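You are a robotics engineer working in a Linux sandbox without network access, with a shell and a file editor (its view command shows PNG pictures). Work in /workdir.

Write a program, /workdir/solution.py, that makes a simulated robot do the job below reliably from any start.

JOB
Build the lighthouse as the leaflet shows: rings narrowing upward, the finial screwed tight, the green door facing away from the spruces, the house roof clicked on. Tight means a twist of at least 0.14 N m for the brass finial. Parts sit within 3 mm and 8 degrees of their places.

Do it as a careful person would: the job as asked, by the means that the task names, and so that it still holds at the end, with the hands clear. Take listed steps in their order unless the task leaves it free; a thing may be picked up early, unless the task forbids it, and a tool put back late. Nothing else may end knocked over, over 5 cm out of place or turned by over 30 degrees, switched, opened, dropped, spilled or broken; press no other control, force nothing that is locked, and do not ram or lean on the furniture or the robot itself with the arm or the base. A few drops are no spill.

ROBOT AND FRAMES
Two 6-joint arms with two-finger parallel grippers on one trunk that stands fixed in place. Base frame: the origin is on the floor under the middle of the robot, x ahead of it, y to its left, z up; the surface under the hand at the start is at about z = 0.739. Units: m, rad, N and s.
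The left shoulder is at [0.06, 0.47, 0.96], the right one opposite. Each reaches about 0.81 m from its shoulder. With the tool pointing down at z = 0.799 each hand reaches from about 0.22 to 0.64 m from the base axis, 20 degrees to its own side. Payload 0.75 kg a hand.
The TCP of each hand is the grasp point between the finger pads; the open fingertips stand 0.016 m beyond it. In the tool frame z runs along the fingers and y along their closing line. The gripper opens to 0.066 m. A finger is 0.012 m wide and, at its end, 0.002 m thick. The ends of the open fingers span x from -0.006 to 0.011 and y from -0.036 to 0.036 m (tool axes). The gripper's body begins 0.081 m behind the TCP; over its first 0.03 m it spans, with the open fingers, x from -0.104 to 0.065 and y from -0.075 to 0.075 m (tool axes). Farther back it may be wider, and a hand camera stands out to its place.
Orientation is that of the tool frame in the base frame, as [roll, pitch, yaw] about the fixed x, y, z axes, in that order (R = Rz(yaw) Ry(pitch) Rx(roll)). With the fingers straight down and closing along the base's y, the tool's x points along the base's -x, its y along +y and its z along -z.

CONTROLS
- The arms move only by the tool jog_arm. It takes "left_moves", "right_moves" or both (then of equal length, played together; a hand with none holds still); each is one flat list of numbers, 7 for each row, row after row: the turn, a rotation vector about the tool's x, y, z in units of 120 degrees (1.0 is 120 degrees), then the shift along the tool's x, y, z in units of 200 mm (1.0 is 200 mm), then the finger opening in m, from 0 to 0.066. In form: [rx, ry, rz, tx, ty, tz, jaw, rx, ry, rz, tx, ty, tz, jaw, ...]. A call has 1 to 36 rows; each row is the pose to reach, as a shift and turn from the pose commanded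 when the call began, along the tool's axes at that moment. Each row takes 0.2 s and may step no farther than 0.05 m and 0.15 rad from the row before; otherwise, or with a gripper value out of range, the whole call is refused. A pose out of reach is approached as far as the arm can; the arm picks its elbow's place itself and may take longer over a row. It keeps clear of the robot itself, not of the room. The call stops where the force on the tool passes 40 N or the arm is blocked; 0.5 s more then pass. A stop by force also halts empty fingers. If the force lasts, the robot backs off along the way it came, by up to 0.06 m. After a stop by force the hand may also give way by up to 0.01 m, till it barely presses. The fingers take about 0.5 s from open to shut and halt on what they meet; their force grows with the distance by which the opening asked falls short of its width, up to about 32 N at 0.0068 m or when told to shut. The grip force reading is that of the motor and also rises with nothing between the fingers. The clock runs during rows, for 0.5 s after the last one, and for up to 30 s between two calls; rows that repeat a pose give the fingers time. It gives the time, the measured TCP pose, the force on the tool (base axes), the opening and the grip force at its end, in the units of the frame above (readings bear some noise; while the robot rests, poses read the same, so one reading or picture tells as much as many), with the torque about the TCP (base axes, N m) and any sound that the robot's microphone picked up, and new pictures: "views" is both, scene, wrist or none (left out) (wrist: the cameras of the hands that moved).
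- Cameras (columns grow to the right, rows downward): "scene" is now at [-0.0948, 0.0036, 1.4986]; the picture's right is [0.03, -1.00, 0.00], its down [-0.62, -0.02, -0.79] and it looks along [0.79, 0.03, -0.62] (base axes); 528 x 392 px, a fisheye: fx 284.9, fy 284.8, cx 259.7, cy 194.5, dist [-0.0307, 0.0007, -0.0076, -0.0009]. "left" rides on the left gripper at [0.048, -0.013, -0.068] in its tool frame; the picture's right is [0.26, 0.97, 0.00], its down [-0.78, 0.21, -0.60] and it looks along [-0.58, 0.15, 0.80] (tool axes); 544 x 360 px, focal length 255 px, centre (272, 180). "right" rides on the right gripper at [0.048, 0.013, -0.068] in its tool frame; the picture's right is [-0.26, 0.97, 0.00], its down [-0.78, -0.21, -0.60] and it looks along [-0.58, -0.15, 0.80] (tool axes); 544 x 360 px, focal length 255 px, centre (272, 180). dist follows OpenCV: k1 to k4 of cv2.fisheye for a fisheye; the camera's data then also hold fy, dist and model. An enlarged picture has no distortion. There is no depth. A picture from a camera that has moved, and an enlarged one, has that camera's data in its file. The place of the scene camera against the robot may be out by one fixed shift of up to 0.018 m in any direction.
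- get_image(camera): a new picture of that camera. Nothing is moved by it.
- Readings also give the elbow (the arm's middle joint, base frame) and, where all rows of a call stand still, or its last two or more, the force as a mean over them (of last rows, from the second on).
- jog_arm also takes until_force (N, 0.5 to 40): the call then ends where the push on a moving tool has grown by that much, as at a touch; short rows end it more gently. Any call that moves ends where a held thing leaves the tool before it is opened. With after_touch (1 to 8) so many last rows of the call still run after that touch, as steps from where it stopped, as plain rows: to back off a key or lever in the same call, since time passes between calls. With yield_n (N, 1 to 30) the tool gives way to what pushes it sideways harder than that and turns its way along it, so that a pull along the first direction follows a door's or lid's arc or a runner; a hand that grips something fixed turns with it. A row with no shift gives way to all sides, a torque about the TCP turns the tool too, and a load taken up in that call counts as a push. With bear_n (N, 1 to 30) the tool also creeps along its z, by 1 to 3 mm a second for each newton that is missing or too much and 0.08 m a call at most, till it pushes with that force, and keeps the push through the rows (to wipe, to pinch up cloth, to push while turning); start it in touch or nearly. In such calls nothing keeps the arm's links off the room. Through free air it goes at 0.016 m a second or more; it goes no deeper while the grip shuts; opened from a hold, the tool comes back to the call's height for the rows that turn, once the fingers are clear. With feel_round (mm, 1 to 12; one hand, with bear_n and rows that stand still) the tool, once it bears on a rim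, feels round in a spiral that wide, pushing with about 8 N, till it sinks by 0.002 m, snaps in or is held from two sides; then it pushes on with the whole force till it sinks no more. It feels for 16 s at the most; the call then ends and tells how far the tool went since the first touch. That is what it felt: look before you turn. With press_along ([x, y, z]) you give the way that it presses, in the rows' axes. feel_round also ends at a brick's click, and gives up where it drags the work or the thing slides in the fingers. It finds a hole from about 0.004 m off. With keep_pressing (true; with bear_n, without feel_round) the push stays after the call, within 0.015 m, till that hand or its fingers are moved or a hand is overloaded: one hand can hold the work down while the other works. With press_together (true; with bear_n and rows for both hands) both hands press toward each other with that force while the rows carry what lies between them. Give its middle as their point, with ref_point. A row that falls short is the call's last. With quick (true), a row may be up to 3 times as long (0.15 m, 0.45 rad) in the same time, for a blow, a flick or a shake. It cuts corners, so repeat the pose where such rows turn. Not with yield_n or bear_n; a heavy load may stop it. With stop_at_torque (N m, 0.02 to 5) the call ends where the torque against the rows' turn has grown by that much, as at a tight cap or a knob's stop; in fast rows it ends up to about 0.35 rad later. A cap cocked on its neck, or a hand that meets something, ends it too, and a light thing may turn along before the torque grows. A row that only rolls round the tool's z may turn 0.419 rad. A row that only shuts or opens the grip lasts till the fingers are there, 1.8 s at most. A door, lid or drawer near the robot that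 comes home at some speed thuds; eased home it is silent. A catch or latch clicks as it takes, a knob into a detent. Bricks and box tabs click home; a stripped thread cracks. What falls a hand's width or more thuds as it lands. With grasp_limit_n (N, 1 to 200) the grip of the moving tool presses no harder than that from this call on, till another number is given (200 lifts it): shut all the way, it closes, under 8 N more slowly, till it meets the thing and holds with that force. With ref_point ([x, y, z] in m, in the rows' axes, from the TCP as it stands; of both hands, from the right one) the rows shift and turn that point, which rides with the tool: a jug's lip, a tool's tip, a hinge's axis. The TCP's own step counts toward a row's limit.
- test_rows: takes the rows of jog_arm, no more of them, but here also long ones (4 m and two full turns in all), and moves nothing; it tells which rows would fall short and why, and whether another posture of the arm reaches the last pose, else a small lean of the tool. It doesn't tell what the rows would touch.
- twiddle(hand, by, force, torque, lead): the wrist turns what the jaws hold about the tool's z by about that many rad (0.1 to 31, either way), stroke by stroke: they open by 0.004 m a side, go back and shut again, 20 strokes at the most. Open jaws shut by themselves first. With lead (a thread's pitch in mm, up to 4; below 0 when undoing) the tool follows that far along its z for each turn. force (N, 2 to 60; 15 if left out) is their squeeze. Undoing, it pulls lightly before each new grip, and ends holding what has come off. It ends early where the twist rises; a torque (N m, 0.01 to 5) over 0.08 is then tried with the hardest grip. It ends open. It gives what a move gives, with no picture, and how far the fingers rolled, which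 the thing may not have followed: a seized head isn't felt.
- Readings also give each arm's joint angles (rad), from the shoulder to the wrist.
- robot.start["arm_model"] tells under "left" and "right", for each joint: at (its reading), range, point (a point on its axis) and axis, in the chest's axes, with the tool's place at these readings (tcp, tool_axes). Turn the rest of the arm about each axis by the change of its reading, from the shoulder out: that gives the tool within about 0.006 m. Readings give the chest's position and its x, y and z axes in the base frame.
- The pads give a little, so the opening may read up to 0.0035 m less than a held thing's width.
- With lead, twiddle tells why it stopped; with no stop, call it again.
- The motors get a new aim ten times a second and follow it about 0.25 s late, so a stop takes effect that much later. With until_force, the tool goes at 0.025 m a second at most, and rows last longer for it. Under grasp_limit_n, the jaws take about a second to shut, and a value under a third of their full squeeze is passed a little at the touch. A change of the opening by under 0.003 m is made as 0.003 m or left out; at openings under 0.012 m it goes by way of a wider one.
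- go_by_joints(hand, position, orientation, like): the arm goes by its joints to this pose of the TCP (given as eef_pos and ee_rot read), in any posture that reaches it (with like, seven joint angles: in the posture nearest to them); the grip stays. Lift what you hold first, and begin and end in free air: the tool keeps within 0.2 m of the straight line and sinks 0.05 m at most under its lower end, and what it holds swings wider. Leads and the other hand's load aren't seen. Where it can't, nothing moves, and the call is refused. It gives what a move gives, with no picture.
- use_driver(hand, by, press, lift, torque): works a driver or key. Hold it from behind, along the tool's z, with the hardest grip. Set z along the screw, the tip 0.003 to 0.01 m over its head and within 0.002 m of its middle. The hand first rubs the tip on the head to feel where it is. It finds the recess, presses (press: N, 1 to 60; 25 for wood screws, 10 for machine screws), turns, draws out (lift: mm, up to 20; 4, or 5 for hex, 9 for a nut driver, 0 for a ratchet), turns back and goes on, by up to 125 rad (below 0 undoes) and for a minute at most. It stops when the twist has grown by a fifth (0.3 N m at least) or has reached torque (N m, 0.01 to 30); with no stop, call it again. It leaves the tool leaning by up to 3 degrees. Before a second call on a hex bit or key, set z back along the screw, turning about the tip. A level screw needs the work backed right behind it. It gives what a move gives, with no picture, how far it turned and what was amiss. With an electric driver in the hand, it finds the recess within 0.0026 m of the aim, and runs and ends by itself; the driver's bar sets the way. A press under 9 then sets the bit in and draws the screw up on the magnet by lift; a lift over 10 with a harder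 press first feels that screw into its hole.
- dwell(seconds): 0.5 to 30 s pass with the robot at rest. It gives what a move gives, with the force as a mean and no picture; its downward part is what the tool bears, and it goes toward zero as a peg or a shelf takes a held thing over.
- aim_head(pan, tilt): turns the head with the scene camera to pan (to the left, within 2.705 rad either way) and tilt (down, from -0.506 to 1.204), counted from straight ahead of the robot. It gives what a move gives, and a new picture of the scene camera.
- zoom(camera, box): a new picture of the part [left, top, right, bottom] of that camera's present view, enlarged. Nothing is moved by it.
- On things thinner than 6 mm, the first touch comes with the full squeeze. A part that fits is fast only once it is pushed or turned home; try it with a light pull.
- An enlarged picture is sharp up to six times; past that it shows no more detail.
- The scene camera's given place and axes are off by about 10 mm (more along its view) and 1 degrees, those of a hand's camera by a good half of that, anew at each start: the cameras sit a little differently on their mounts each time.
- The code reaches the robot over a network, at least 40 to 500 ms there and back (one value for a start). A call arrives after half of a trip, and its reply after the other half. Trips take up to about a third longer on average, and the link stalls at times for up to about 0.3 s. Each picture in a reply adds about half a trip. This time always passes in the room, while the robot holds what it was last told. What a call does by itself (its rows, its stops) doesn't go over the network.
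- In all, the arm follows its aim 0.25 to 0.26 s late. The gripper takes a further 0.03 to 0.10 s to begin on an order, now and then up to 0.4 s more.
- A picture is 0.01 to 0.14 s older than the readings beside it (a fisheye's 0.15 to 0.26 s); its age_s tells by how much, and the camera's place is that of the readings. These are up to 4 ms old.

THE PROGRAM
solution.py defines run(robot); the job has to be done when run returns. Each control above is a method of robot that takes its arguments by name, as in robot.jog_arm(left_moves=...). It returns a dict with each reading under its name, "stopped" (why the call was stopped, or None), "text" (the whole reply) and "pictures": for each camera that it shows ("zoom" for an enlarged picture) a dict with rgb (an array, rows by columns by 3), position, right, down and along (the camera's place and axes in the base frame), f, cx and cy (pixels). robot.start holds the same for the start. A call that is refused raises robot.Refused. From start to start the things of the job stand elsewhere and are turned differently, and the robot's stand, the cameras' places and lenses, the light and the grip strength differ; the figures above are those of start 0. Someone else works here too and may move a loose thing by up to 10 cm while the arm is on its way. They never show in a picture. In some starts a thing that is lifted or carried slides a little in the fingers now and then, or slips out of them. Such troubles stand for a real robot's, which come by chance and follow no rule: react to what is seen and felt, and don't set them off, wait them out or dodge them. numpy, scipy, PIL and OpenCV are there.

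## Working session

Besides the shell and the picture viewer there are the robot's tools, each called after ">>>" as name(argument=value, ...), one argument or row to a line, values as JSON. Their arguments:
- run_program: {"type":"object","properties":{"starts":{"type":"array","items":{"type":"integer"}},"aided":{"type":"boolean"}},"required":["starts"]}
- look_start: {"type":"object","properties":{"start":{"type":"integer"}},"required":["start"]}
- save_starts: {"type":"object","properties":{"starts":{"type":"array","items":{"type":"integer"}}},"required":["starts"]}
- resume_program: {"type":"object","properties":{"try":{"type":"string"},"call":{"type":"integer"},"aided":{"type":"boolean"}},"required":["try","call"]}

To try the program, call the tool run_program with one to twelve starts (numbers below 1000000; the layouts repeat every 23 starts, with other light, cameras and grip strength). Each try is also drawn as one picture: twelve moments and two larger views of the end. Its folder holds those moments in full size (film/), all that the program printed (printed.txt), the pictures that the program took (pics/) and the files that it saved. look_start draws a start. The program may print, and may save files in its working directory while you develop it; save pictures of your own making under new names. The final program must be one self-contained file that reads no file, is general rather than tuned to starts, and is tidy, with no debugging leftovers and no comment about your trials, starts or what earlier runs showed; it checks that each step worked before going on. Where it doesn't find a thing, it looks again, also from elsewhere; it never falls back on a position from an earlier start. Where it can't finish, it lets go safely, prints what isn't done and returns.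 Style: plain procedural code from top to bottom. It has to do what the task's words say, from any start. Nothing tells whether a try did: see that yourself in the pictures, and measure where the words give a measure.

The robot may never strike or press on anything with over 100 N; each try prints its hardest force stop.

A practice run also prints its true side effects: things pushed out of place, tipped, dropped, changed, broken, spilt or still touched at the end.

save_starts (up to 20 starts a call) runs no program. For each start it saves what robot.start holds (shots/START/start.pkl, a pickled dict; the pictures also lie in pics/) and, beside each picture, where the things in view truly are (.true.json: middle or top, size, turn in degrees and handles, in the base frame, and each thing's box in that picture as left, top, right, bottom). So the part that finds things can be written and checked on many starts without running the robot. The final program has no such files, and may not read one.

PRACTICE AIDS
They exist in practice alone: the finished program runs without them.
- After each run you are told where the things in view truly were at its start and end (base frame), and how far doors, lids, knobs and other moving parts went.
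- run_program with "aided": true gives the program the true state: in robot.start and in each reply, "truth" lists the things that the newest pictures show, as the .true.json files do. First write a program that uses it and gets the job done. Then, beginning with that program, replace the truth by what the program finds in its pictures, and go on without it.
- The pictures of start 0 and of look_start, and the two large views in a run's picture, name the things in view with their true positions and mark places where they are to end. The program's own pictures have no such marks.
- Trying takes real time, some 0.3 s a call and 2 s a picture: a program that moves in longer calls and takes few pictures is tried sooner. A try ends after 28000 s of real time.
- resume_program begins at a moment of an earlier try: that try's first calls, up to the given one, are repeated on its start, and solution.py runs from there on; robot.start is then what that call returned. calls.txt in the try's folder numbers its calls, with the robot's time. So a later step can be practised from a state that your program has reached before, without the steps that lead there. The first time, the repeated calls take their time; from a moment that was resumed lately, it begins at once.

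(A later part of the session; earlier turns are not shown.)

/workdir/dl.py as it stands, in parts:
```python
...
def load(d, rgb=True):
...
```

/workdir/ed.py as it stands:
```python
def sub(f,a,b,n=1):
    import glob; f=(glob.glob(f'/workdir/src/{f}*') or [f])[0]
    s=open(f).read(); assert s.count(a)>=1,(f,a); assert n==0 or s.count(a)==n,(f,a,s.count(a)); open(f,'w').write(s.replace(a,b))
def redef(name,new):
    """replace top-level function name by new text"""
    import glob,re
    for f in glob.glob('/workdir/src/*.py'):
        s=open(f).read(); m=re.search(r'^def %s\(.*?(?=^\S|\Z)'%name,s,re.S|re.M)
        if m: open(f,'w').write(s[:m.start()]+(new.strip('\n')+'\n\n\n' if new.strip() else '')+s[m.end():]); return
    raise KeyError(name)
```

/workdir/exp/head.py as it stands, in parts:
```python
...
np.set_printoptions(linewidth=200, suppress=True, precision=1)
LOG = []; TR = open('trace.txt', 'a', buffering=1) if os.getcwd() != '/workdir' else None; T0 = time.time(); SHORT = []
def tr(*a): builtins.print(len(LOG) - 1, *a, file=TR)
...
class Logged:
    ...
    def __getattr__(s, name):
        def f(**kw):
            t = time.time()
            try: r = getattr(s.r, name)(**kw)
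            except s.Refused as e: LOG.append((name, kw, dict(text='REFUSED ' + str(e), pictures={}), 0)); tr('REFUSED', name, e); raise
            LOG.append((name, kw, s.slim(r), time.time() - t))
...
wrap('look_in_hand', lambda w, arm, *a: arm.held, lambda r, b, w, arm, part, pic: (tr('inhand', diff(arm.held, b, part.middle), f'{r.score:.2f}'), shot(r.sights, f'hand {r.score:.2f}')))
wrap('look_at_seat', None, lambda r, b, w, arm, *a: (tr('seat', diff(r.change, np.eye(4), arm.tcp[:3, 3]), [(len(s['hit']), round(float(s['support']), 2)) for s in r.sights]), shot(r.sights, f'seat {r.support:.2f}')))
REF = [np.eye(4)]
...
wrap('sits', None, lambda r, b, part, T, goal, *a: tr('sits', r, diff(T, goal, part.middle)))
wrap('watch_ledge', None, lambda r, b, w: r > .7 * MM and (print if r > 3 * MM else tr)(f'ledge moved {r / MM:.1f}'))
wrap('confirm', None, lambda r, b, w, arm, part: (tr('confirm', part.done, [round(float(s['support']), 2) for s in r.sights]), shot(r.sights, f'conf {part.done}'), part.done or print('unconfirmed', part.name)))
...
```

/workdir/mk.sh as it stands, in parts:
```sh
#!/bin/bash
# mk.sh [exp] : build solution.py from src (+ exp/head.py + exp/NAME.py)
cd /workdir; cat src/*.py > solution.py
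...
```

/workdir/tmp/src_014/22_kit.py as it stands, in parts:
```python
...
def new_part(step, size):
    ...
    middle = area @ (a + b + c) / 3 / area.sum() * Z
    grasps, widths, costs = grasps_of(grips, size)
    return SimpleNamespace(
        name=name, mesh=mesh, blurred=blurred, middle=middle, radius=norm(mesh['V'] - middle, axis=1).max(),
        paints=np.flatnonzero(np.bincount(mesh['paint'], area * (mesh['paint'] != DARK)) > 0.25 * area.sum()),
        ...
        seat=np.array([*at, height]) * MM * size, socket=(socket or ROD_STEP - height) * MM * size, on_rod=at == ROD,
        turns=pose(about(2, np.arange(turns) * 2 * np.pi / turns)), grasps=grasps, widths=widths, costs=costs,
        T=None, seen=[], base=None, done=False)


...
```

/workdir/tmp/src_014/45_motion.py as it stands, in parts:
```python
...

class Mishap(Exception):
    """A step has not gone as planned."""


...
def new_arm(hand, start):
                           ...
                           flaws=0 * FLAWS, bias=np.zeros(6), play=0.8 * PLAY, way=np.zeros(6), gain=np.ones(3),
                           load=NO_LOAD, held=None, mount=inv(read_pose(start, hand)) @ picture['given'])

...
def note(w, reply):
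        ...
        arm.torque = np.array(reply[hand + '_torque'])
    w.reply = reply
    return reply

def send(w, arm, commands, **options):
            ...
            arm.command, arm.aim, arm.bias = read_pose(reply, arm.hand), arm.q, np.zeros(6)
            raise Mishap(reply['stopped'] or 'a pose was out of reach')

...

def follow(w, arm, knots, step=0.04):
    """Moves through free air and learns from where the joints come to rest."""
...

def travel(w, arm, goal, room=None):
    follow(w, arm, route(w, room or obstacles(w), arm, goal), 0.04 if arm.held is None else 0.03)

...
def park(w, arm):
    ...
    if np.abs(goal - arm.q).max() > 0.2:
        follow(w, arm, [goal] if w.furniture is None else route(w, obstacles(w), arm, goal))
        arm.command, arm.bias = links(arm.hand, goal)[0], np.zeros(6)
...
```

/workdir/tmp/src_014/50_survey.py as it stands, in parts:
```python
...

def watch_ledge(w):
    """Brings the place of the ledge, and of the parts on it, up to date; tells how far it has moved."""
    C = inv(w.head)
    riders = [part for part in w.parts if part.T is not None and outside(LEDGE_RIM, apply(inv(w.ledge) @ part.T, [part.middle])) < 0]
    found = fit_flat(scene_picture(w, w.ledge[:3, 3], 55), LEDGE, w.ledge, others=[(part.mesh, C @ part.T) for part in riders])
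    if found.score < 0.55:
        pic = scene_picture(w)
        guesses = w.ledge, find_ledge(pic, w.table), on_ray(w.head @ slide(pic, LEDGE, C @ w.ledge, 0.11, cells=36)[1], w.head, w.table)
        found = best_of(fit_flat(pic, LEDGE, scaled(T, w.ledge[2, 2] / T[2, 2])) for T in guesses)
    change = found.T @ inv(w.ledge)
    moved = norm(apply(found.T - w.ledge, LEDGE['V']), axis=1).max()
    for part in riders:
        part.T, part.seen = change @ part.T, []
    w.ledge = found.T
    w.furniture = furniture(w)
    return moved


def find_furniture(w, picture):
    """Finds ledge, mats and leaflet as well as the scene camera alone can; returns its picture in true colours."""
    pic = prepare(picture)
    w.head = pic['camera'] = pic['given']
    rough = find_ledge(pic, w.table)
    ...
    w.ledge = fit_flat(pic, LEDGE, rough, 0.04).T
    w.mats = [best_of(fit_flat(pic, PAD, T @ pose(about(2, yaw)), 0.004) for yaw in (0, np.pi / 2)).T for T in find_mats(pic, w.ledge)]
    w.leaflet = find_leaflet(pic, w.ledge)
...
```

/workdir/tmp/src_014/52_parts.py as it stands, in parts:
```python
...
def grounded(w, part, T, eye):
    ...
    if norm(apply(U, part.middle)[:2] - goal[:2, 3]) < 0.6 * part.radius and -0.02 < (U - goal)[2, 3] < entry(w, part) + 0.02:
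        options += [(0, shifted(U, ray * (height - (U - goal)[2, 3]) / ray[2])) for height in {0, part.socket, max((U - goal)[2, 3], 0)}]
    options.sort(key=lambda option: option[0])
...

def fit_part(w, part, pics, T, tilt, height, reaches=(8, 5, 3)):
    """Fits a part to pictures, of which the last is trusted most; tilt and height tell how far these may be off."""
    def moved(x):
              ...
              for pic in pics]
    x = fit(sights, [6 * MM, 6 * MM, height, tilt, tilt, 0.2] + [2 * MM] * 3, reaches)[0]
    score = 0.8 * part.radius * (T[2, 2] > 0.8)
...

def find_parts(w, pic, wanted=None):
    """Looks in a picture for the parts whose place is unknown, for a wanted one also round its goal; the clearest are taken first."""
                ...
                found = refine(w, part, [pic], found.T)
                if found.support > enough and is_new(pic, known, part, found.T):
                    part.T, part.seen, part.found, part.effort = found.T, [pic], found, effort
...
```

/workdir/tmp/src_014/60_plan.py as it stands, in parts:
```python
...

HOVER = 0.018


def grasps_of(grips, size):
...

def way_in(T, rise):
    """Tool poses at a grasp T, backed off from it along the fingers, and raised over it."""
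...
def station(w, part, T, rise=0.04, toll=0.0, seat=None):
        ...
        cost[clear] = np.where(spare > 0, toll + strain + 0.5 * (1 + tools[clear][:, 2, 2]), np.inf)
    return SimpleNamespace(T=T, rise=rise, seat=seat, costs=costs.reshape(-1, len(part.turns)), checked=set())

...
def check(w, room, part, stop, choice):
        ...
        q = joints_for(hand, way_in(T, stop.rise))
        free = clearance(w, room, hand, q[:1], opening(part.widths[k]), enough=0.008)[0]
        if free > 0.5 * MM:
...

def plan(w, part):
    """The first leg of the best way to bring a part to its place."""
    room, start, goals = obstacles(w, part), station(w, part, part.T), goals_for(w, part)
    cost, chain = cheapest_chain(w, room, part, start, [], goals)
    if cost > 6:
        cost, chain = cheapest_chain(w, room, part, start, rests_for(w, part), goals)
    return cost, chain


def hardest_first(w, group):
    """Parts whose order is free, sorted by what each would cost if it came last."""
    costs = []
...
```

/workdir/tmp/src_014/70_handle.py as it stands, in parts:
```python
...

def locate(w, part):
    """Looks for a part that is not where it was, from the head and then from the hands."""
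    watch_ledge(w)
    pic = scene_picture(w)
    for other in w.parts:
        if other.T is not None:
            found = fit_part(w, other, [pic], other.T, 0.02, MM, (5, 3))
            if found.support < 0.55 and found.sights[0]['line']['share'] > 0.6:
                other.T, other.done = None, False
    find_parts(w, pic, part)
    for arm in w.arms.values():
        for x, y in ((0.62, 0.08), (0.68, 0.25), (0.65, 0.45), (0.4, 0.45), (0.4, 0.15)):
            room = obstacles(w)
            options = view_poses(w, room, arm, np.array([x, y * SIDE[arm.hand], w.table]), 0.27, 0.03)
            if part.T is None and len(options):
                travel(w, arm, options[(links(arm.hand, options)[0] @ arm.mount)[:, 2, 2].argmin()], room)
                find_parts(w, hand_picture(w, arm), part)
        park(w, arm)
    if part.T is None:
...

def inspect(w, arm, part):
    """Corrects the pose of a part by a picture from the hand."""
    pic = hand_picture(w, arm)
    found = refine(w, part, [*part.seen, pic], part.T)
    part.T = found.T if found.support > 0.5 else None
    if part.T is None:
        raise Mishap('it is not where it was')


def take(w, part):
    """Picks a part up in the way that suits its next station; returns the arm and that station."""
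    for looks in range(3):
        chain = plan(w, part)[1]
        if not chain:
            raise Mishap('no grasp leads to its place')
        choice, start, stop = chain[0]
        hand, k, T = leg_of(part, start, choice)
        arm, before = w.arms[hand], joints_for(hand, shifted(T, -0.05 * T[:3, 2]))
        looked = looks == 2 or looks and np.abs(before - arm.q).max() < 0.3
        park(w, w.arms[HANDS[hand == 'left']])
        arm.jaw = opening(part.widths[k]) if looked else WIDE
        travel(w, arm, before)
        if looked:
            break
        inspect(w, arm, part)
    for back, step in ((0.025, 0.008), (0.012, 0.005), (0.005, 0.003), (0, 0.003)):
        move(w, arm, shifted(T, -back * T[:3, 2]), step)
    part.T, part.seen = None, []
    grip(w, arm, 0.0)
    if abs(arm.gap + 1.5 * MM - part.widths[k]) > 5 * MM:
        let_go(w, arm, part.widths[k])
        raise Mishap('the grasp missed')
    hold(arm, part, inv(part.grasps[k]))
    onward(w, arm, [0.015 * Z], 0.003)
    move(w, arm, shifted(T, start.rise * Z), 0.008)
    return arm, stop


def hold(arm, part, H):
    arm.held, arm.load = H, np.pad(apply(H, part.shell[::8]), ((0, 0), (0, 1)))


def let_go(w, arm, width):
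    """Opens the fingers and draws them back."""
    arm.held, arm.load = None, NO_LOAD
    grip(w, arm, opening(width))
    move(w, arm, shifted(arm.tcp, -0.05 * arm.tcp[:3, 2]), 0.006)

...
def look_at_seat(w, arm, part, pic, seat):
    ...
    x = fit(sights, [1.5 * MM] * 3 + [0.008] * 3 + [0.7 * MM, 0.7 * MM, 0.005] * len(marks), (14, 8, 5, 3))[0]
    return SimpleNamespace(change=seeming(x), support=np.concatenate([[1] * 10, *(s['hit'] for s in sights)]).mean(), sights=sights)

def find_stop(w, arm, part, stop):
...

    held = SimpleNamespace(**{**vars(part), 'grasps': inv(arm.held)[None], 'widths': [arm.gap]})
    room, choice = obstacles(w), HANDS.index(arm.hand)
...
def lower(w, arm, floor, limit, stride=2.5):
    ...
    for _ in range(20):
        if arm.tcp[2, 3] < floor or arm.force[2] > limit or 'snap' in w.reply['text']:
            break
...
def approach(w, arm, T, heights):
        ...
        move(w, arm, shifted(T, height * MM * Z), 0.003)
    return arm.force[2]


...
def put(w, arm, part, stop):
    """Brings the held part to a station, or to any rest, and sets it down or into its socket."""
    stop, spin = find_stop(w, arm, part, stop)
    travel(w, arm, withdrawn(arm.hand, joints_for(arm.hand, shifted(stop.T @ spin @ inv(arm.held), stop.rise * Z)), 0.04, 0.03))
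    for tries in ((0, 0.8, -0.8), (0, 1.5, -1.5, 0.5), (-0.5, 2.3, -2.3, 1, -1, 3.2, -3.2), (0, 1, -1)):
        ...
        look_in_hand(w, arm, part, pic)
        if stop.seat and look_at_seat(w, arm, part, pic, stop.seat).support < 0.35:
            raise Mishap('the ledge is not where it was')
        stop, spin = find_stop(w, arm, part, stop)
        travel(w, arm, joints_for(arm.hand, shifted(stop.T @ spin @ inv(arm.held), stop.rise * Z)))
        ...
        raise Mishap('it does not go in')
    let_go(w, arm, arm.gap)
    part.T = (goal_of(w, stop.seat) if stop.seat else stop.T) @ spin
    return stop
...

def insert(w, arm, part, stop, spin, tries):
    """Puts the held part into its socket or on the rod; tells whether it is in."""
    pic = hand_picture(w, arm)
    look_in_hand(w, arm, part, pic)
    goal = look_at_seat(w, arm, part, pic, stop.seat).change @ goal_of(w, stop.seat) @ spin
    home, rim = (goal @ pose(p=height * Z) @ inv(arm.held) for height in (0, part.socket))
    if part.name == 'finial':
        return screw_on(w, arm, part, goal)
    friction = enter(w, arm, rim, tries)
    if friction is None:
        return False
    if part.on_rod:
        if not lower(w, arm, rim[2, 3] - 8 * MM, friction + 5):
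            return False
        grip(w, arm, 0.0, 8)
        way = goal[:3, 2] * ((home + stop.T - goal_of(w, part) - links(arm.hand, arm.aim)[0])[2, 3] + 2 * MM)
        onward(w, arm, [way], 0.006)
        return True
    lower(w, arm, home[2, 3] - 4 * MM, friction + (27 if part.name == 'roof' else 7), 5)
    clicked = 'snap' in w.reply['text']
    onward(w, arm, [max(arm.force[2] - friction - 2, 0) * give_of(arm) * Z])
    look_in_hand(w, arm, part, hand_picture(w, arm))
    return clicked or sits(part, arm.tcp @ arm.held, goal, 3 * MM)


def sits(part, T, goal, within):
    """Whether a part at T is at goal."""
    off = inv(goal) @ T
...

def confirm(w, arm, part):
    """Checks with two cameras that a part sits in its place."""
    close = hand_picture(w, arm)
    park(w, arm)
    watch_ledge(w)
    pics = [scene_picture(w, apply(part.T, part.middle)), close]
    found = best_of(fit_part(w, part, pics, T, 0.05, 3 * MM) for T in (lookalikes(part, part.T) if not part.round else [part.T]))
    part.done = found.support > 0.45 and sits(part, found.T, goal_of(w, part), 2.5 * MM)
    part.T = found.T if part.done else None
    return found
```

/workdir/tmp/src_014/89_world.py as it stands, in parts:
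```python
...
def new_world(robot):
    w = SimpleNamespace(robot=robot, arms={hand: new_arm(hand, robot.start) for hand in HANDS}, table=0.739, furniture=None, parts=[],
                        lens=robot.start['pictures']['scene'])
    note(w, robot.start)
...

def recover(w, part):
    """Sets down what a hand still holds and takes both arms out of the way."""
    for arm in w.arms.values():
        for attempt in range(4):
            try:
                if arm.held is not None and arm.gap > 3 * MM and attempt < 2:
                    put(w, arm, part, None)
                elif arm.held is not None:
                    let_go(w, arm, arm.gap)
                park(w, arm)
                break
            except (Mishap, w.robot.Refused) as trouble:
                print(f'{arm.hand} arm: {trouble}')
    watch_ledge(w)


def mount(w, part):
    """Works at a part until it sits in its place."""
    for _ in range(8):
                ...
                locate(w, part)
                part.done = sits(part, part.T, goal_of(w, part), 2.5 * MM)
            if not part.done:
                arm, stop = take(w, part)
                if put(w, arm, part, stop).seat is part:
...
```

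```bash
cd /workdir && python3 - <<'E'
from ed import *
# kit
sub('22',"""    grasps, widths, costs = grasps_of(grips, size)
""","""    grasps, widths, costs = grasps_of(grips, size)
    openings = np.minimum(np.ptp(mesh['V'] @ grasps[:, :3, 1].T, axis=0) + 0.012, WIDE)
""")
sub('22',"""grasps=grasps, widths=widths, costs=costs,
        T=None, seen=[], base=None, done=False)""","""grasps=grasps, widths=widths, openings=openings, costs=costs,
        T=None, seen=[], missed=[], base=None, fast=name not in ('roof', 'finial'), done=False)""")
# plan
redef('opening','')
sub('60',"opening(part.widths[k])","part.openings[k]",2)
redef('plan','''
def plan(w, part):
    """The cost and the legs of the best way to bring a part to its place; from near there, it is first lifted clear."""
    off = (part.T - goal_of(w, part))[:3, 3]
    rise = max(0.04, (norm(off[:2]) < 1.5 * part.radius) * (entry(w, part) + HOVER - off[2]))
    room, start, goals = obstacles(w, part), station(w, part, part.T, rise), goals_for(w, part)
    cost, chain = cheapest_chain(w, room, part, start, [], goals)
    if cost > 6:
        cost, chain = cheapest_chain(w, room, part, start, rests_for(w, part), goals)
    return cost, chain
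''')
sub('60',"""    return SimpleNamespace(T=T, rise=rise, seat=seat, costs=costs""","""    if seat and seat.name == 'finial':
        costs = np.max([np.roll(costs, k, -1) for k in range(LEAST_STROKE + 1)], 0)
    return SimpleNamespace(T=T, rise=rise, seat=seat, costs=costs""")
sub('60',"HOVER = 0.018\n","HOVER = 0.018\nLEAST_STROKE = 6  # steps of 15 degrees by which the hand must be able to turn the finial\n")
# motion
sub('45',"load=NO_LOAD, held=None,","load=NO_LOAD, held=None, pace=PACE,")
sub('45',"\n\nclass Mishap","PACE = 0.036  # m for each row through free air\n\n\nclass Mishap")
sub('45',"0.04 if arm.held is None else 0.03)","arm.pace)")
sub('45',"def follow(w, arm, knots, step=0.04):","def follow(w, arm, knots, step):")
sub('45',"else route(w, obstacles(w), arm, goal))","else route(w, obstacles(w), arm, goal), arm.pace)")
sub('45',"""    w.reply = reply
""","""    w.reply, w.clicked = reply, w.clicked or 'snap' in reply['text']
""")
sub('45',"""            raise Mishap(reply['stopped']""","""            if 'left the tool' in reply['text']:
                arm.held, arm.load = None, NO_LOAD
            raise Mishap(reply['stopped']""")
sub('45',"""def travel(""",'''def relax(w, arm):
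    """Takes the push off the joints, so that friction holds them where they are."""
    arm.way = np.zeros(6)
    drive(w, arm, [arm.q, arm.q], MM)


def travel(''')
sub('89',"parts=[],\n                        lens","parts=[],\n                        clicked=False, lens")
# survey
redef('watch_ledge','''
def watch_ledge(w):
    """Brings the place of the ledge, and of the parts on it, up to date; tells how far it has moved."""
    def tried(T):
        return fit_flat(pic, LEDGE, T, others=[(part.mesh, inv(w.head) @ T @ inv(w.ledge) @ part.T) for part in riders])

    riders = [part for part in w.parts if part.T is not None and outside(LEDGE_RIM, apply(inv(w.ledge) @ part.T, [part.middle])) < 0]
    pic = scene_picture(w, w.ledge[:3, 3], 55)
    found = tried(w.ledge)
    if found.score < 0.55:
        pic = scene_picture(w)
        guesses = sorted((slide(pic, LEDGE, inv(w.head) @ w.ledge @ pose(about(2, yaw)), 0.15, cells=45)
                          for yaw in np.arange(0, 360, 3) * DEG), key=lambda guess: -guess[0])
        found = best_of([found, *(tried(on_ray(w.head @ T, w.head, w.ledge[2, 3])) for _, T in guesses[:8])])
    change = found.T @ inv(w.ledge)
    moved = norm(apply(found.T - w.ledge, LEDGE['V']), axis=1).max()
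    for part in riders:
        part.T, part.seen = change @ part.T, part.seen if moved < 2 * MM else []
    w.ledge = found.T
    w.furniture = furniture(w)
    return moved
''')
# parts
sub('52',"""        options += [(0, shifted(U, ray * (height""","""        options = [option for option in options if not part.on_rod or norm((option[1] - goal)[:2, 3]) > 0.7 * part.radius]
        options += [(0, shifted(U, ray * (height""")
sub('52',"""                if found.support > enough and is_new""","""                if found.support > max(enough, 0.8 * was_missed(part, found.T)) and is_new""")
sub('52',"def find_parts(",'''def was_missed(part, T):
    """Whether a hand has looked for the part at T in vain."""
    return any(norm(apply(T - U, part.middle)) < 0.012 for U in part.missed)


def find_parts(''')
open('src/52_parts.py','a').write('''def review(w, pic):
    """Finds the mats anew if they have moved, and forgets the places of the parts that a picture from the head does not show there."""
    C = inv(w.head)
    things = [(LEDGE, C @ w.ledge), *((part.mesh, C @ part.T) for part in w.parts if part.T is not None)]
    for k, mat in enumerate(w.mats):
        found = fit_flat(pic, PAD, mat, others=things)
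        if found.score < 0.6:
            found = best_of([found, fit_mat(pic, find_mats(pic, w.ledge)[k])])
        w.mats[k] = found.T
    w.furniture = furniture(w)
    for part in w.parts:
        if part.T is not None and not (part.done and part.on_rod):
            found = fit_part(w, part, [pic], part.T, 0.02, MM, (5, 3))
            if found.support < (0.4 if part.done else 0.55) and found.sights[0]['line']['share'] > 0.5:
                part.T, part.done = None, False


''')
sub('50',"""    w.mats = [best_of(fit_flat(pic, PAD, T @ pose(about(2, yaw)), 0.004) for yaw in (0, np.pi / 2)).T for T in find_mats(pic, w.ledge)]""",
"""    w.mats = [fit_mat(pic, T).T for T in find_mats(pic, w.ledge)]""")
sub('50',"def watch_ledge(",'''def fit_mat(pic, T):
    return best_of(fit_flat(pic, PAD, T @ pose(about(2, yaw)), 0.004) for yaw in (0, np.pi / 2))


def watch_ledge(''')
sub('52',"def fit_part(w, part, pics, T, tilt, height, reaches=(8, 5, 3)):","def fit_part(w, part, pics, T, tilt, height, reaches=(8, 5, 3), aside=6 * MM):")
sub('52',"tilt and height tell how far these may be off","tilt, height and aside tell how far T may be off")
sub('52',"[6 * MM, 6 * MM, height,","[aside, aside, height,")
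# handle
redef('locate','''
def locate(w, part):
    """Looks for a part that is not where it was, from the head and then from the hands."""
    watch_ledge(w)
    pic = scene_picture(w)
    review(w, pic)
    find_parts(w, pic, part)
    for arm in w.arms.values():
        for x, y in ((0.62, 0.08), (0.68, 0.25), (0.65, 0.45), (0.4, 0.45), (0.4, 0.15)):
            if part.T is None:
                options = view_poses(w, obstacles(w), arm, np.array([x, y * SIDE[arm.hand], w.table]), 0.27, 0.03)
                for q in sorted(options, key=lambda q: (links(arm.hand, q)[0] @ arm.mount)[2, 2])[:1]:
                    travel(w, arm, q)
                    find_parts(w, hand_picture(w, arm), part)
        park(w, arm)
    if part.T is None:
        raise Mishap('it is nowhere to be seen')
''')
redef('inspect','''
def inspect(w, arm, part):
    """Corrects the pose of a part by a picture from the hand; if that fails again where the head clearly sees it, the head is trusted."""
    found = refine(w, part, [*part.seen, hand_picture(w, arm)], part.T)
    if found.support > 0.5:
        part.T = found.T
    elif not was_missed(part, part.T):
        part.missed.append(part.T)
        part.T = None
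        raise Mishap('it is not where it was')


def opening(w, room, hand, T, least):
    """How far to open the fingers with the tool at T: wider than the least, as far as there is room."""
    q = joints_for(hand, way_in(T, 0)[:4])
    gaps = np.minimum(least + np.array([16, 12, 8, 4, 0]) * MM, WIDE)
    return max(gaps, key=lambda gap: min(clearance(w, room, hand, q, gap).min(), (gap - least) / 2 + 4 * MM))
''')
redef('take','''
def take(w, part):
    """Picks a part up in the way that suits its next station; returns the arm and that station."""
    for looks in range(3):
        chain = plan(w, part)[1]
        if not chain:
            part.missed.append(part.T)
            part.T = None
            raise Mishap('no grasp leads to its place')
        choice, start, stop = chain[0]
        hand, k, T = leg_of(part, start, choice)
        arm, before = w.arms[hand], joints_for(hand, shifted(T, -0.05 * T[:3, 2]))
        looked = looks == 2 or looks and np.abs(before - arm.q).max() < 0.3
        park(w, w.arms[HANDS[hand == 'left']])
        arm.jaw = opening(w, obstacles(w, part), hand, T, part.openings[k]) if looked else WIDE
        travel(w, arm, before)
        if looked:
            break
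        inspect(w, arm, part)
    reach_in(w, arm, T)
    part.T, part.seen = None, []
    grip(w, arm, 0.0)
    if abs(arm.gap + 1.5 * MM - part.widths[k]) > 5 * MM:
        let_go(w, arm, part.openings[k])
        raise Mishap('the grasp missed')
    hold(arm, part, inv(part.grasps[k]))
    arm.release = part.openings[k]
    onward(w, arm, [0.015 * Z], 0.003)
    onward(w, arm, [(start.rise - 0.015) * Z], 0.008)
    return arm, stop


def reach_in(w, arm, T):
    """Moves the open fingers, ever more slowly, along their length to T."""
    for back, step in ((0.025, 0.008), (0.012, 0.005), (0.005, 0.003), (0, 0.003), (0, 0.003), (0, 0.003)):
        if norm((arm.tcp - T)[:3, 3]) > 2 * MM:
            move(w, arm, shifted(T, -back * T[:3, 2]), step)
''')
redef('let_go','''
def let_go(w, arm, least):
    """Opens the fingers and draws them back."""
    relax(w, arm)
    arm.held, arm.load = None, NO_LOAD
    grip(w, arm, opening(w, obstacles(w), arm.hand, arm.tcp, least))
    move(w, arm, shifted(arm.tcp, -0.05 * arm.tcp[:3, 2]), 0.005)
''')
sub('70',"""    return SimpleNamespace(change=seeming(x), support=np.concatenate([[1] * 10, *(s['hit'] for s in sights)]).mean(), sights=sights)""",
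"""    if np.concatenate([[1] * 10, *(s['hit'] for s in sights)]).mean() < 0.3:
        raise Mishap('the ledge is not where it was')
    return SimpleNamespace(change=seeming(x), sights=sights)""")
sub('70',"""        if stop.seat and look_at_seat(w, arm, part, pic, stop.seat).support < 0.35:
            raise Mishap('the ledge is not where it was')
""","""        if stop.seat:
            look_at_seat(w, arm, part, pic, stop.seat)
""")
sub('70',"'widths': [arm.gap]","'openings': [arm.release]")
sub('70'," or 'snap' in w.reply['text']:"," or w.clicked:")
sub('70',"    return arm.force[2]\n","    return min(arm.force[2], 1.5 + 3 * MM / give_of(arm))\n")
sub('70',"    let_go(w, arm, arm.gap)\n","    let_go(w, arm, arm.release)\n")
sub('70',"""    stop, spin = find_stop(w, arm, part, stop)
    travel(w, arm, withdrawn""","""    w.clicked = False
    stop, spin = find_stop(w, arm, part, stop)
    travel(w, arm, withdrawn""")
redef('insert','''
def insert(w, arm, part, stop, spin, tries):
    """Puts the held part into its socket or on the rod; tells whether it is in."""
    pic = hand_picture(w, arm)
    look_in_hand(w, arm, part, pic)
    goal = look_at_seat(w, arm, part, pic, stop.seat).change @ goal_of(w, stop.seat) @ spin
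    home, rim = (goal @ pose(p=height * Z) @ inv(arm.held) for height in (0, part.socket))
    if part.name == 'finial':
        return screw_on(w, arm, part, goal)
    friction = enter(w, arm, rim, tries)
    if friction is None:
        return False
    if part.on_rod:
        if not lower(w, arm, rim[2, 3] - 8 * MM, friction + 5):
            return False
        grip(w, arm, 0.0, 8)
        way = goal[:3, 2] * ((home + stop.T - goal_of(w, part) - links(arm.hand, arm.aim)[0])[2, 3] + 2 * MM)
        onward(w, arm, [way], 0.006)
        return True
    if part.name == 'roof':
        lower(w, arm, home[2, 3] - 7 * MM, friction + 29, 4)
        part.fast = w.clicked
        return part.fast
    lower(w, arm, home[2, 3] - 4 * MM, friction + 5, 4)
    look_in_hand(w, arm, part, hand_picture(w, arm))
    return sits(part, arm.tcp @ arm.held, goal, 7 * MM, 12 * DEG)
''')
redef('sits','''
def sits(part, T, goal, within=3 * MM, askew=None):
    """Whether a part at T is at goal."""
    off = inv(goal) @ T
    angle = angle_between(off[:3, 2], Z) if part.round else min(norm(turn_vector(off @ spin)) for spin in part.turns)
    return norm(apply(off, part.middle) - part.middle) < within and angle < (askew or (4 if len(part.turns) == 1 else 7) * DEG)
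''')
redef('confirm','''
def confirm(w, arm, part):
    """Checks with two cameras that a part sits in its place."""
    close = hand_picture(w, arm)
    park(w, arm)
    watch_ledge(w)
    pics = [close, scene_picture(w, apply(part.T, part.middle))]
    found = best_of(fit_part(w, part, pics, T, 0.06, 5 * MM, aside=0.25 * MM) for T in (lookalikes(part, part.T) if not part.round else [part.T]))
    part.done = part.fast and max(s['support'] for s in found.sights) > 0.55 and sits(part, found.T, goal_of(w, part))
    part.T = found.T if part.done else None
    return found
''')
redef('recover','''
def recover(w, part):
    """Gently sets down what a hand still holds and takes both arms out of the way."""
    for arm in w.arms.values():
        arm.pace = PACE / 3
        for attempt in range(4):
            try:
                if arm.held is not None and attempt < 2 and not is_threaded(w, part, arm.tcp @ arm.held):
                    put(w, arm, part, None)
                elif arm.held is not None:
                    let_go(w, arm, arm.release)
                park(w, arm)
                break
            except (Mishap, w.robot.Refused) as trouble:
                print(f'{arm.hand} arm: {trouble}')
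        arm.pace = PACE
    watch_ledge(w)
''')
sub('60',"def way_in(",'''def is_threaded(w, part, T):
    """Whether a part at T may be on the rod or in its socket."""
    off = (T - goal_of(w, part))[:3, 3]
    return norm(off[:2]) < part.radius and off[2] < entry(w, part)


def way_in(''')
sub('60',"""    off = (part.T - goal_of(w, part))[:3, 3]
    rise = max(0.04, (norm(off[:2]) < 1.5 * part.radius) * (entry(w, part) + HOVER - off[2]))
""","""    rise = max(0.04, is_threaded(w, part, part.T) * (entry(w, part) + HOVER - (part.T - goal_of(w, part))[2, 3]))
""")
sub('89',"part.done = sits(part, part.T, goal_of(w, part), 2.5 * MM)","part.done = part.fast and sits(part, part.T, goal_of(w, part))")
sub('89',"        if not part.done:\n            mount","        if not part.done and (part.base is None or part.base.done):\n            mount")
sub('exp/head.py',"shot(r.sights, f'seat {r.support:.2f}')","shot(r.sights, 'seat')")
sub('exp/head.py',"            t = time.time()\n","            t = time.time()\n            if len(LOG) > CAP[0] or t - T0 > CAP[1] or sum('NOT DONE' in x for x in SHORT) >= CAP[2]: raise SystemError('cap')\n")
sub('exp/head.py',"LOG = [];","CAP = [1500, 4200, 2]; LOG = [];")
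E
./mk.sh nofin; cat dev.py | head -30; cat > tmp/r1.py <<'E'
exec(open('tmp/d1.py').read().split("if __name__")[0])
for st in range(12):
    M=pickle.load(open(f'tmp/mos{st}.pkl','rb')); T=pickle.load(open(f'tmp/det{st}.pkl','rb'))[-1]; r=apply(M['W'],[ROD[0]*MM,ROD[1]*MM,0])
    print(st,np.round(r,3),[round(norm((r-SHOULDER[h])[:2]),3) for h in HANDS],np.round(T[:3,3],2),round(np.arccos(min(1,T[2,2]))/DEG))
E
python3 tmp/r1.py
```

```text
import glob, sys, time, pickle, json, os
from dl import *
for f in sorted(glob.glob('/workdir/src/*.py')): exec(compile(open(f).read(), f, 'exec'))
np.set_printoptions(linewidth=220, suppress=True, precision=2)
TRUE_S = np.array([0.974,0.981,1.006,1.0265,0.9547,1.0208,1.0129,0.9725,0.9552,1.0093,0.9785,1.0313])/1.0318
def draw(sights, size=400, crop=True, text=''):
    pic = sights[0]['pic']; uv = np.concatenate([s['line']['uv'] for s in sights] + [np.zeros((0, 2))])
    h, w = pic['rgb'].shape[:2]
    if crop and len(uv): c = (uv.min(0) + uv.max(0)) / 2; half = (uv.max(0) - uv.min(0)).max() / 2 + 12
    else: c = np.array([w, h]) / 2; half = w / 2
    k = size / 2 / half
    A = np.array([[k, 0, size / 2 - k * c[0]], [0, k, size / 2 - k * c[1]]])
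    im = cv2.warpAffine(np.clip(pic['rgb'], 0, 255).astype(np.uint8), A, (size, size), flags=cv2.INTER_CUBIC)
    for s in sights:
        for p, hh in zip(s['line']['uv'], s.get('hit', np.ones(9999))):
            q = A @ [*p, 1]; cv2.circle(im, (int(q[0] * 16), int(q[1] * 16)), 10, (0, 255, 255) if hh > 0.5 else (255, 0, 255), -1, cv2.LINE_AA, 4)
    cv2.putText(im, text, (3, 14), 0, 0.45, (255, 255, 0), 1, cv2.LINE_AA)
    return im
def sheet(ims, cols, out='tmp/a.png'):
    ims = list(ims) + [np.zeros_like(ims[0])] * (-len(ims) % cols)
    Image.fromarray(np.vstack([np.hstack(ims[i:i + cols]) for i in range(0, len(ims), cols)])).save(out)
def refine_shape(build, par, sights, fixed=(), sig=1.5, reaches=(6, 4, 3, 3)):
    """sights carry T (camera from model, scaled) or place+sigma; refine par and every pose."""
    keys = [k for k in par if k not in fixed]; p0 = dict(par)
    for reach in reaches:
        cache = {}
        H = np.eye(len(keys)) / sig**2; g = np.array([p0[k] - par[k] for k in keys]) / sig**2
        for s in sights:
            arg = s.get('arg', ())
            if arg not in cache:
0 [0.46 0.02 0.74] [np.float64(0.595), np.float64(0.632)] [ 0.38 -0.24  0.75] 90
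1 [ 0.55 -0.05  0.74] [np.float64(0.713), np.float64(0.645)] [ 0.41 -0.28  0.75] 0
2 [0.49 0.1  0.74] [np.float64(0.564), np.float64(0.714)] [ 0.31 -0.32  0.75] 90
3 [0.53 0.08 0.74] [np.float64(0.61), np.float64(0.727)] [ 0.45 -0.39  0.76] 0
4 [0.49 0.13 0.75] [np.float64(0.544), np.float64(0.737)] [ 0.4  -0.13  0.75] 0
5 [0.4  0.03 0.73] [np.float64(0.557), np.float64(0.601)] [ 0.36 -0.36  0.74] 0
6 [ 0.48 -0.09  0.75] [np.float64(0.701), np.float64(0.561)] [ 0.38 -0.24  0.75] 0
7 [0.52 0.06 0.74] [np.float64(0.613), np.float64(0.701)] [ 0.41 -0.38  0.75] 90
8 [ 0.54 -0.06  0.74] [np.float64(0.716), np.float64(0.627)] [ 0.32 -0.38  0.74] 0
9 [0.55 0.07 0.74] [np.float64(0.631), np.float64(0.729)] [ 0.43 -0.35  0.74] 37
10 [ 0.54 -0.03  0.73] [np.float64(0.692), np.float64(0.656)] [ 0.37 -0.28  0.74] 0
11 [ 0.4  -0.02  0.75] [np.float64(0.597), np.float64(0.562)] [ 0.38 -0.42  0.76] 0
```

```bash
cd /workdir && cat > src/75_screw.py <<'E'
# ---------------------------------------------------------------- the finial


def stroke_for(w, arm, part, goal):
    """The grasp, the starting turn and the angle of the best stroke: long, with the fingers leaning little and clear of the dome."""
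    room, best = obstacles(w, part), (-np.inf,)
    for grasp, width, cost in zip(part.grasps, part.widths, part.costs):
        lean = angle_between(grasp[:3, 2], -Z)
        if width == part.widths[0] and lean < 62 * DEG:
            q = joints_for(arm.hand, goal @ part.turns @ grasp)
            good = (leeway(q) > 0.03) & (np.abs(q - np.roll(q, 1, 0)).max(1) < 0.9)
            steps = np.cumprod([np.roll(good, k) for k in range(13)], 0).sum(0) - 1
            spin = np.argmax(steps - 0.1 * np.abs(np.roll(q[:, 3:], 6, 0)).sum(1))
            score = 8 * np.log(max(steps[spin], 0.1)) - 6 * lean - cost
            if score > best[0] and clearance(w, room, arm.hand, q[spin - np.arange(max(steps[spin], 0) + 1)], width).min() > 2.2 * MM:
                best = score, grasp, part.turns[spin], steps[spin] * 15 * DEG
    return best[1:]


def swing(w, arm, axis, angle, sink=0.0, step=0.012, **options):
    """Turns the tool clockwise about the upright line through a point while it sinks."""
    T = shifted(links(arm.hand, arm.aim)[0], -axis)
    share = np.linspace(0, 1, 25)
    drive(w, arm, joints_for(arm.hand, pose(about(2, -angle * share), axis - np.outer(share, sink * Z)) @ T), step, **options)


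E
cat > exp/fin1.py <<'E'
TRUE_S = np.array([0.974,0.981,1.006,1.0265,0.9547,1.0208,1.0129,0.9725,0.9552,1.0093,0.9785,1.0313])/1.0318
def which(w, among): return min(among, key=lambda s: abs(TRUE_S[s] - w.size))
def state(w, arm, text): tr(text, (arm.tcp - links(arm.hand, arm.aim)[0])[:3, 3] / MM, 'z', round((arm.tcp - REF[0])[2, 3] / MM, 1), 'rot', turn_vector(arm.tcp @ inv(links(arm.hand, arm.aim)[0])) / DEG, 'F', arm.force, 'M', np.round(arm.torque, 2).tolist(), f'roll {arm.torque @ arm.tcp[:3, 2]:.3f} gap {arm.gap / MM:.1f} grip', w.reply[arm.hand + '_grip_force'])
def height(w, part, goal):
    pic = scene_picture(w, apply(goal, part.middle), 14); arms = [(fingers_mesh(a.gap), inv(w.head) @ a.tcp) for a in w.arms.values()]; pic['screens'] = arms
    f = best_of(fit_part(w, part, [pic], goal @ pose(p=h * MM * Z), 0.05, 3 * MM, aside=.25 * MM) for h in (0, 3, 6, 9))
    tr('height', diff(f.T, goal), f'{f.support:.2f}'); shot(f.sights, 'height'); return (f.T - goal)[2, 3]
def screw_on(w, arm, part, goal):
    w.goal = goal; save(w, f'w{len(LOG) - 1}.pkl'); print('saved'); st = which(w, (1, 6, 8, 11))
    rim = goal @ pose(p=part.socket * Z) @ inv(arm.held); REF[0] = rim; axis = goal[:3, 3]
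    friction = approach(w, arm, rim, (12, 6, 2.5))
    lower(w, arm, rim[2, 3] - 12 * MM, friction + 2); height(w, part, goal)
    outward, sideways = about(2, arm.q[0]).T[:2] * MM
    onward(w, arm, np.outer([2, -4, 2], sideways), MM)
    lower(w, arm, rim[2, 3] - 12 * MM, friction + 3); height(w, part, goal); look_in_hand(w, arm, part, hand_picture(w, arm))
    grip(w, arm, 0.0, 10)
    for k in range(3): swing(w, arm, axis, 30 * DEG); state(w, arm, 'swing')
    h = height(w, part, goal); look_in_hand(w, arm, part, hand_picture(w, arm))
    let_go(w, arm, arm.release); h = height(w, part, goal); hand_picture(w, arm); save(w, f'w{len(LOG) - 1}.pkl'); print('saved')
    grasp, spin, angle = stroke_for(w, arm, part, goal); tr('stroke', angle_between(grasp[:3, 2], -Z) / DEG, angle / DEG, grasp[:3, 3] / MM)
    if st == 11: grasp = pose(grasp[:3, :3], grasp[:3, 3] * Z)
    T = goal @ pose(p=h * Z) @ spin @ grasp; part.T = goal; REF[0] = goal @ spin @ grasp
    travel(w, arm, joints_for(arm.hand, shifted(T, 0.02 * Z))); part.T = None; arm.jaw = 0.033
    approach(w, arm, T, (8, 3, 0))
    if st == 11:
        for by, torque in ((3, .05), (6, .05), (6, .05), (12, .05), (12, .05), (3, .1), (3, .15), (3, .2), (3, .3), (3, .45), (3, .7)):
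            r = note(w, w.robot.twiddle(hand=arm.hand, by=by, force=12, torque=torque, lead=1.5)); state(w, arm, f'twiddle {by} {torque}'); height(w, part, goal)
    else:
        for force in [6] * int(4.5 * np.pi * 2 / angle) + [9, 12, 16, 22, 200]:
            relax(w, arm); grip(w, arm, 0.0, force); state(w, arm, 'gripped')
            for k in range(2): swing(w, arm, axis, angle / 2, 0.5 * MM, 0.025); state(w, arm, 'swing')
            relax(w, arm); grip(w, arm, 0.036); swing(w, arm, axis, -angle, -2 * MM, 0.04); h = height(w, part, goal)
            move(w, arm, goal @ pose(p=h * Z) @ spin @ grasp)
    raise SystemError('end')
def body(robot):
    w = new_world(robot); get_bearings(w); part = w.parts[-1]; part.base.T = goal_of(w, part.base); part.base.mesh = dict(part.base.mesh, V=part.base.mesh['V'] * .01); mount(w, part)
run = guarded(body)
E
./mk.sh fin1
```

```text
(no output)
```

>>> run_program(
  starts=[1,6,8,11],
  aided=true,
)

```text
start 1: the program ran to its end; ended at 351 s after 227 calls; force stops 0; side effects: none; picture: runs/015_start1/film.png
truly, at the start (base frame, m): granite ledge middle [0.47, -0.033, 0.844], turned -170.0 degrees; tower plinth middle [0.463, 0.292, 0.759], turned 22.0 degrees; large red ring middle [0.561, 0.297, 0.763], turned 175.0 degrees; large white ring middle [0.4, 0.394, 0.763], turned 41.0 degrees; medium red ring middle [0.613, 0.159, 0.755], turned 167.0 degrees; medium white ring middle [0.379, 0.287, 0.756], turned -101.0 degrees; small red ring middle [0.567, 0.428, 0.755], turned 16.0 degrees; small white ring middle [0.501, 0.182, 0.763], turned -150.0 degrees; railed gallery middle [0.51, 0.372, 0.763], turned -87.0 degrees; amber lens middle [0.368, -0.304, 0.747], turned 19.0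 degrees; lantern window middle [0.376, -0.356, 0.749], turned -31.0 degrees; lantern dome middle [0.632, 0.264, 0.763], turned -148.0 degrees; keeper house middle [0.556, -0.192, 0.77], turned -79.0 degrees; brick chimney middle [0.399, -0.404, 0.752], turned -21.0 degrees; oil shed middle [0.678, -0.26, 0.754], turned -21.0 degrees; toy spruce middle [0.63, -0.159, 0.771], turned -32.0 degrees
truly, at the end (base frame, m): granite ledge middle [0.525, -0.022, 0.844], turned -170.0 degrees; tower plinth middle [0.463, 0.292, 0.759], turned 22.0 degrees; large red ring middle [0.561, 0.297, 0.763], turned 175.0 degrees; large white ring middle [0.4, 0.394, 0.763], turned 41.0 degrees; medium red ring middle [0.613, 0.159, 0.755], turned 167.0 degrees; medium white ring middle [0.379, 0.287, 0.756], turned -101.0 degrees; small red ring middle [0.567, 0.428, 0.755], turned 16.0 degrees; small white ring middle [0.501, 0.182, 0.763], turned -150.0 degrees; railed gallery middle [0.51, 0.372, 0.763], turned -87.0 degrees; amber lens middle [0.368, -0.304, 0.747], turned 19.0 degrees; lantern dome middle [0.632, 0.264, 0.763], turned -148.0 degrees; keeper house middle [0.556, -0.192, 0.77], turned -79.0 degrees; oil shed middle [0.678, -0.26, 0.754], turned -21.0 degrees; toy spruce middle [0.63, -0.159, 0.771], turned -32.0 degrees; toy spruce middle [0.469, -0.173, 0.771], turned -41.0 degrees; toy spruce middle [0.628, -0.331, 0.777], turned -87.0 degrees
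228 calls 403s; 55 ledge moved 55.9; 135 finial: no grasp leads to its place; 148 finial: no grasp leads to its place; 161 finial: no grasp leads to its place; 174 finial: no grasp leads to its place; 187 finial: no grasp leads to its place; 200 finial: no grasp leads to its place; 213 finial: no grasp leads to its place; 226 finial: no grasp leads to its place; 227 NOT DONE finial

start 6: the program ran to its end; ended at 836 s after 347 calls; force stops 0; side effects: none; picture: runs/015_start6/film.png
truly, at the start (base frame, m): granite ledge middle [0.503, -0.015, 0.86], turned 93.0 degrees; tower plinth middle [0.444, 0.196, 0.772], turned -89.0 degrees; large red ring middle [0.529, 0.281, 0.777], turned -89.0 degrees; large white ring middle [0.388, 0.424, 0.759], turned 5.0 degrees; medium red ring middle [0.638, 0.147, 0.77], turned -105.0 degrees; medium white ring middle [0.39, 0.278, 0.771], turned 116.0 degrees; small red ring middle [0.68, 0.361, 0.768], turned 98.0 degrees; small white ring middle [0.531, 0.198, 0.777], turned -89.0 degrees; railed gallery middle [0.527, 0.363, 0.776], turned -89.0 degrees; amber lens middle [0.381, -0.287, 0.76], turned -15.0 degrees; lantern window middle [0.387, -0.357, 0.762], turned 173.0 degrees; lantern dome middle [0.648, 0.292, 0.776], turned -151.0 degrees; keeper house middle [0.482, -0.287, 0.784], turned 42.0 degrees; brick chimney middle [0.453, -0.354, 0.783], turned -143.0 degrees; oil shed middle [0.621, -0.399, 0.784], turned 103.0 degrees; toy spruce middle [0.507, -0.173, 0.769], turned 155.0 degrees
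truly, at the end (base frame, m): granite ledge middle [0.469, -0.054, 0.867], turned 102.0 degrees; tower plinth middle [0.444, 0.196, 0.772], turned -89.0 degrees; large red ring middle [0.529, 0.281, 0.777], turned -89.0 degrees; large white ring middle [0.388, 0.424, 0.759], turned 5.0 degrees; medium red ring middle [0.638, 0.147, 0.77], turned -105.0 degrees; medium white ring middle [0.39, 0.278, 0.771], turned 116.0 degrees; small red ring middle [0.68, 0.361, 0.768], turned 98.0 degrees; small white ring middle [0.531, 0.198, 0.777], turned -89.0 degrees; railed gallery middle [0.527, 0.363, 0.776], turned -89.0 degrees; amber lens middle [0.381, -0.287, 0.76], turned -15.0 degrees; lantern window middle [0.387, -0.357, 0.762], turned 173.0 degrees; lantern dome middle [0.648, 0.292, 0.776], turned -151.0 degrees; keeper house middle [0.482, -0.288, 0.784], turned 42.0 degrees; oil shed middle [0.621, -0.4, 0.784], turned 103.0 degrees; toy spruce middle [0.513, -0.2, 0.791], turned 158.0 degrees; toy spruce middle [0.595, -0.174, 0.785], turned 84.0 degrees
348 calls 917s; hing left the tool; t; 177 right arm: stopped in row 7 (right hand): the held thing left the tool; 181 ledge moved 18.5; 204 finial: stopped in row 10 (right hand): the arm was blocked; the comma; 204 right arm: it cannot be put down as it is held; 204 right arm: it cannot be put down as it is held; 211 ledge moved 14.4; 234 finial: stopped in row 6 (right hand): the arm was blocked; the comman; 234 right arm: it cannot be put down as it is held; 234 right arm: it cannot be put down as it is held; 252 ledge moved 32.5; 275 finial: stopped in row 12 (right hand): the arm was blocked; the comma; 275 right arm: it cannot be put down as it is held; 275 right arm: it cannot be put down as it is held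; 282 ledge moved 19.7; 294 finial: no grasp leads to its place; 309 finial: it is not where it was; 325 finial: no grasp leads to its place; 341 finial: it is not where it was; 347 NOT DONE finial

start 8: the program ran to its end; ended at 822 s after 416 calls; force stops 0; side effects: none; picture: runs/015_start8/film.png
truly, at the start (base frame, m): granite ledge middle [0.5, -0.133, 0.848], turned -97.0 degrees; tower plinth middle [0.439, 0.104, 0.765], turned -94.0 degrees; large red ring middle [0.518, 0.142, 0.769], turned -153.0 degrees; large white ring middle [0.449, 0.31, 0.763], turned 142.0 degrees; medium red ring middle [0.59, 0.041, 0.762], turned -110.0 degrees; medium white ring middle [0.379, 0.211, 0.752], turned -54.0 degrees; small red ring middle [0.618, 0.308, 0.761], turned -5.0 degrees; small white ring middle [0.413, 0.044, 0.752], turned -83.0 degrees; railed gallery middle [0.531, 0.253, 0.768], turned -94.0 degrees; amber lens middle [0.343, -0.315, 0.754], turned -11.0 degrees; lantern window middle [0.304, -0.461, 0.755], turned -111.0 degrees; lantern dome middle [0.619, 0.209, 0.768], turned -126.0 degrees; keeper house middle [0.471, -0.305, 0.776], turned 33.0 degrees; brick chimney middle [0.349, -0.408, 0.758], turned 116.0 degrees; oil shed middle [0.433, -0.57, 0.756], turned 168.0 degrees; toy spruce middle [0.611, -0.283, 0.777], turned -154.0 degrees
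truly, at the end (base frame, m): granite ledge middle [0.556, -0.15, 0.848], turned -96.0 degrees; tower plinth middle [0.439, 0.104, 0.765], turned -94.0 degrees; large red ring middle [0.518, 0.142, 0.769], turned -153.0 degrees; large white ring middle [0.449, 0.31, 0.763], turned 142.0 degrees; medium red ring middle [0.59, 0.041, 0.762], turned -110.0 degrees; medium white ring middle [0.379, 0.211, 0.752], turned -54.0 degrees; small red ring middle [0.618, 0.308, 0.761], turned -5.0 degrees; small white ring middle [0.413, 0.044, 0.752], turned -83.0 degrees; railed gallery middle [0.531, 0.253, 0.768], turned -94.0 degrees; amber lens middle [0.343, -0.315, 0.754], turned -11.0 degrees; lantern window middle [0.304, -0.461, 0.755], turned -111.0 degrees; lantern dome middle [0.619, 0.209, 0.768], turned -126.0 degrees; keeper house middle [0.471, -0.305, 0.776], turned 33.0 degrees; oil shed middle [0.433, -0.57, 0.756], turned 168.0 degrees; toy spruce middle [0.611, -0.283, 0.777], turned -154.0 degrees; toy spruce middle [0.579, -0.387, 0.782], turned -94.0 degrees
417 calls 784s; 56 ledge moved 61.4; 149 saved; 168 saved; 320 finial: stopped in row 7 (right hand): the held thing left the tool; t; 337 finial: no grasp leads to its place; 350 finial: no grasp leads to its place; 363 finial: no grasp leads to its place; 376 finial: no grasp leads to its place; 389 finial: no grasp leads to its place; 402 finial: no grasp leads to its place; 415 finial: no grasp leads to its place; 416 NOT DONE finial

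start 11: the program ran to its end; ended at 338 s after 149 calls; force stops 0; side effects: lh finial is still touched; picture: runs/015_start11/film.png
truly, at the start (base frame, m): granite ledge middle [0.477, -0.054, 0.859], turned -1.0 degrees; tower plinth middle [0.408, 0.177, 0.77], turned -18.0 degrees; large red ring middle [0.53, 0.26, 0.774], turned -93.0 degrees; large white ring middle [0.416, 0.358, 0.774], turned 86.0 degrees; medium red ring middle [0.604, 0.231, 0.774], turned 60.0 degrees; medium white ring middle [0.411, 0.268, 0.774], turned 112.0 degrees; small red ring middle [0.678, 0.335, 0.767], turned 93.0 degrees; small white ring middle [0.58, 0.109, 0.756], turned 16.0 degrees; railed gallery middle [0.536, 0.343, 0.774], turned -93.0 degrees; amber lens middle [0.316, -0.362, 0.758], turned 36.0 degrees; lantern window middle [0.34, -0.248, 0.76], turned -118.0 degrees; lantern dome middle [0.508, 0.148, 0.774], turned -7.0 degrees; keeper house middle [0.461, -0.298, 0.782], turned -111.0 degrees; brick chimney middle [0.352, -0.373, 0.763], turned -78.0 degrees; oil shed middle [0.549, -0.515, 0.759], turned -167.0 degrees; toy spruce middle [0.513, -0.166, 0.765], turned 157.0 degrees
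truly, at the end (base frame, m): granite ledge middle [0.476, -0.053, 0.859], turned -1.0 degrees; tower plinth middle [0.408, 0.177, 0.77], turned -18.0 degrees; large red ring middle [0.53, 0.26, 0.774], turned -93.0 degrees; large white ring middle [0.416, 0.358, 0.774], turned 86.0 degrees; medium red ring middle [0.604, 0.231, 0.774], turned 60.0 degrees; medium white ring middle [0.411, 0.268, 0.774], turned 112.0 degrees; small red ring middle [0.678, 0.335, 0.767], turned 93.0 degrees; small white ring middle [0.58, 0.109, 0.756], turned 16.0 degrees; railed gallery middle [0.536, 0.343, 0.774], turned -93.0 degrees; amber lens middle [0.316, -0.362, 0.758], turned 36.0 degrees; lantern window middle [0.34, -0.248, 0.76], turned -118.0 degrees; lantern dome middle [0.508, 0.148, 0.774], turned -7.0 degrees; keeper house middle [0.461, -0.298, 0.782], turned -111.0 degrees; brick chimney middle [0.352, -0.373, 0.763], turned -78.0 degrees; toy spruce middle [0.513, -0.166, 0.764], turned 158.0 degrees; toy spruce middle [0.448, -0.163, 0.765], turned -23.0 degrees
150 calls 355s; 102 saved; 123 saved; ^^^^^^
  File "solution.py", line 1838, in mount
    if put(w, arm, part, stop).seat is part:
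       ~~~^^^^^^^^^^^^^^^^^^^^
  File "solution.py", line 1714, in put
    if insert(w, arm, part, stop, spin, tries) if stop.seat else set_down(w, arm, stop.T @ spin @ inv(arm.held)):
       ~~~~~~^^^^^^^^^^^^^^^^^^^^^^^^^^^^^^^^^
  File "solution.py", line 1736, in insert
    return screw_on(w, arm, part, goal)
  File "solution.py", line 1984, in screw_on
    raise SystemError('end')
SystemError: end
```

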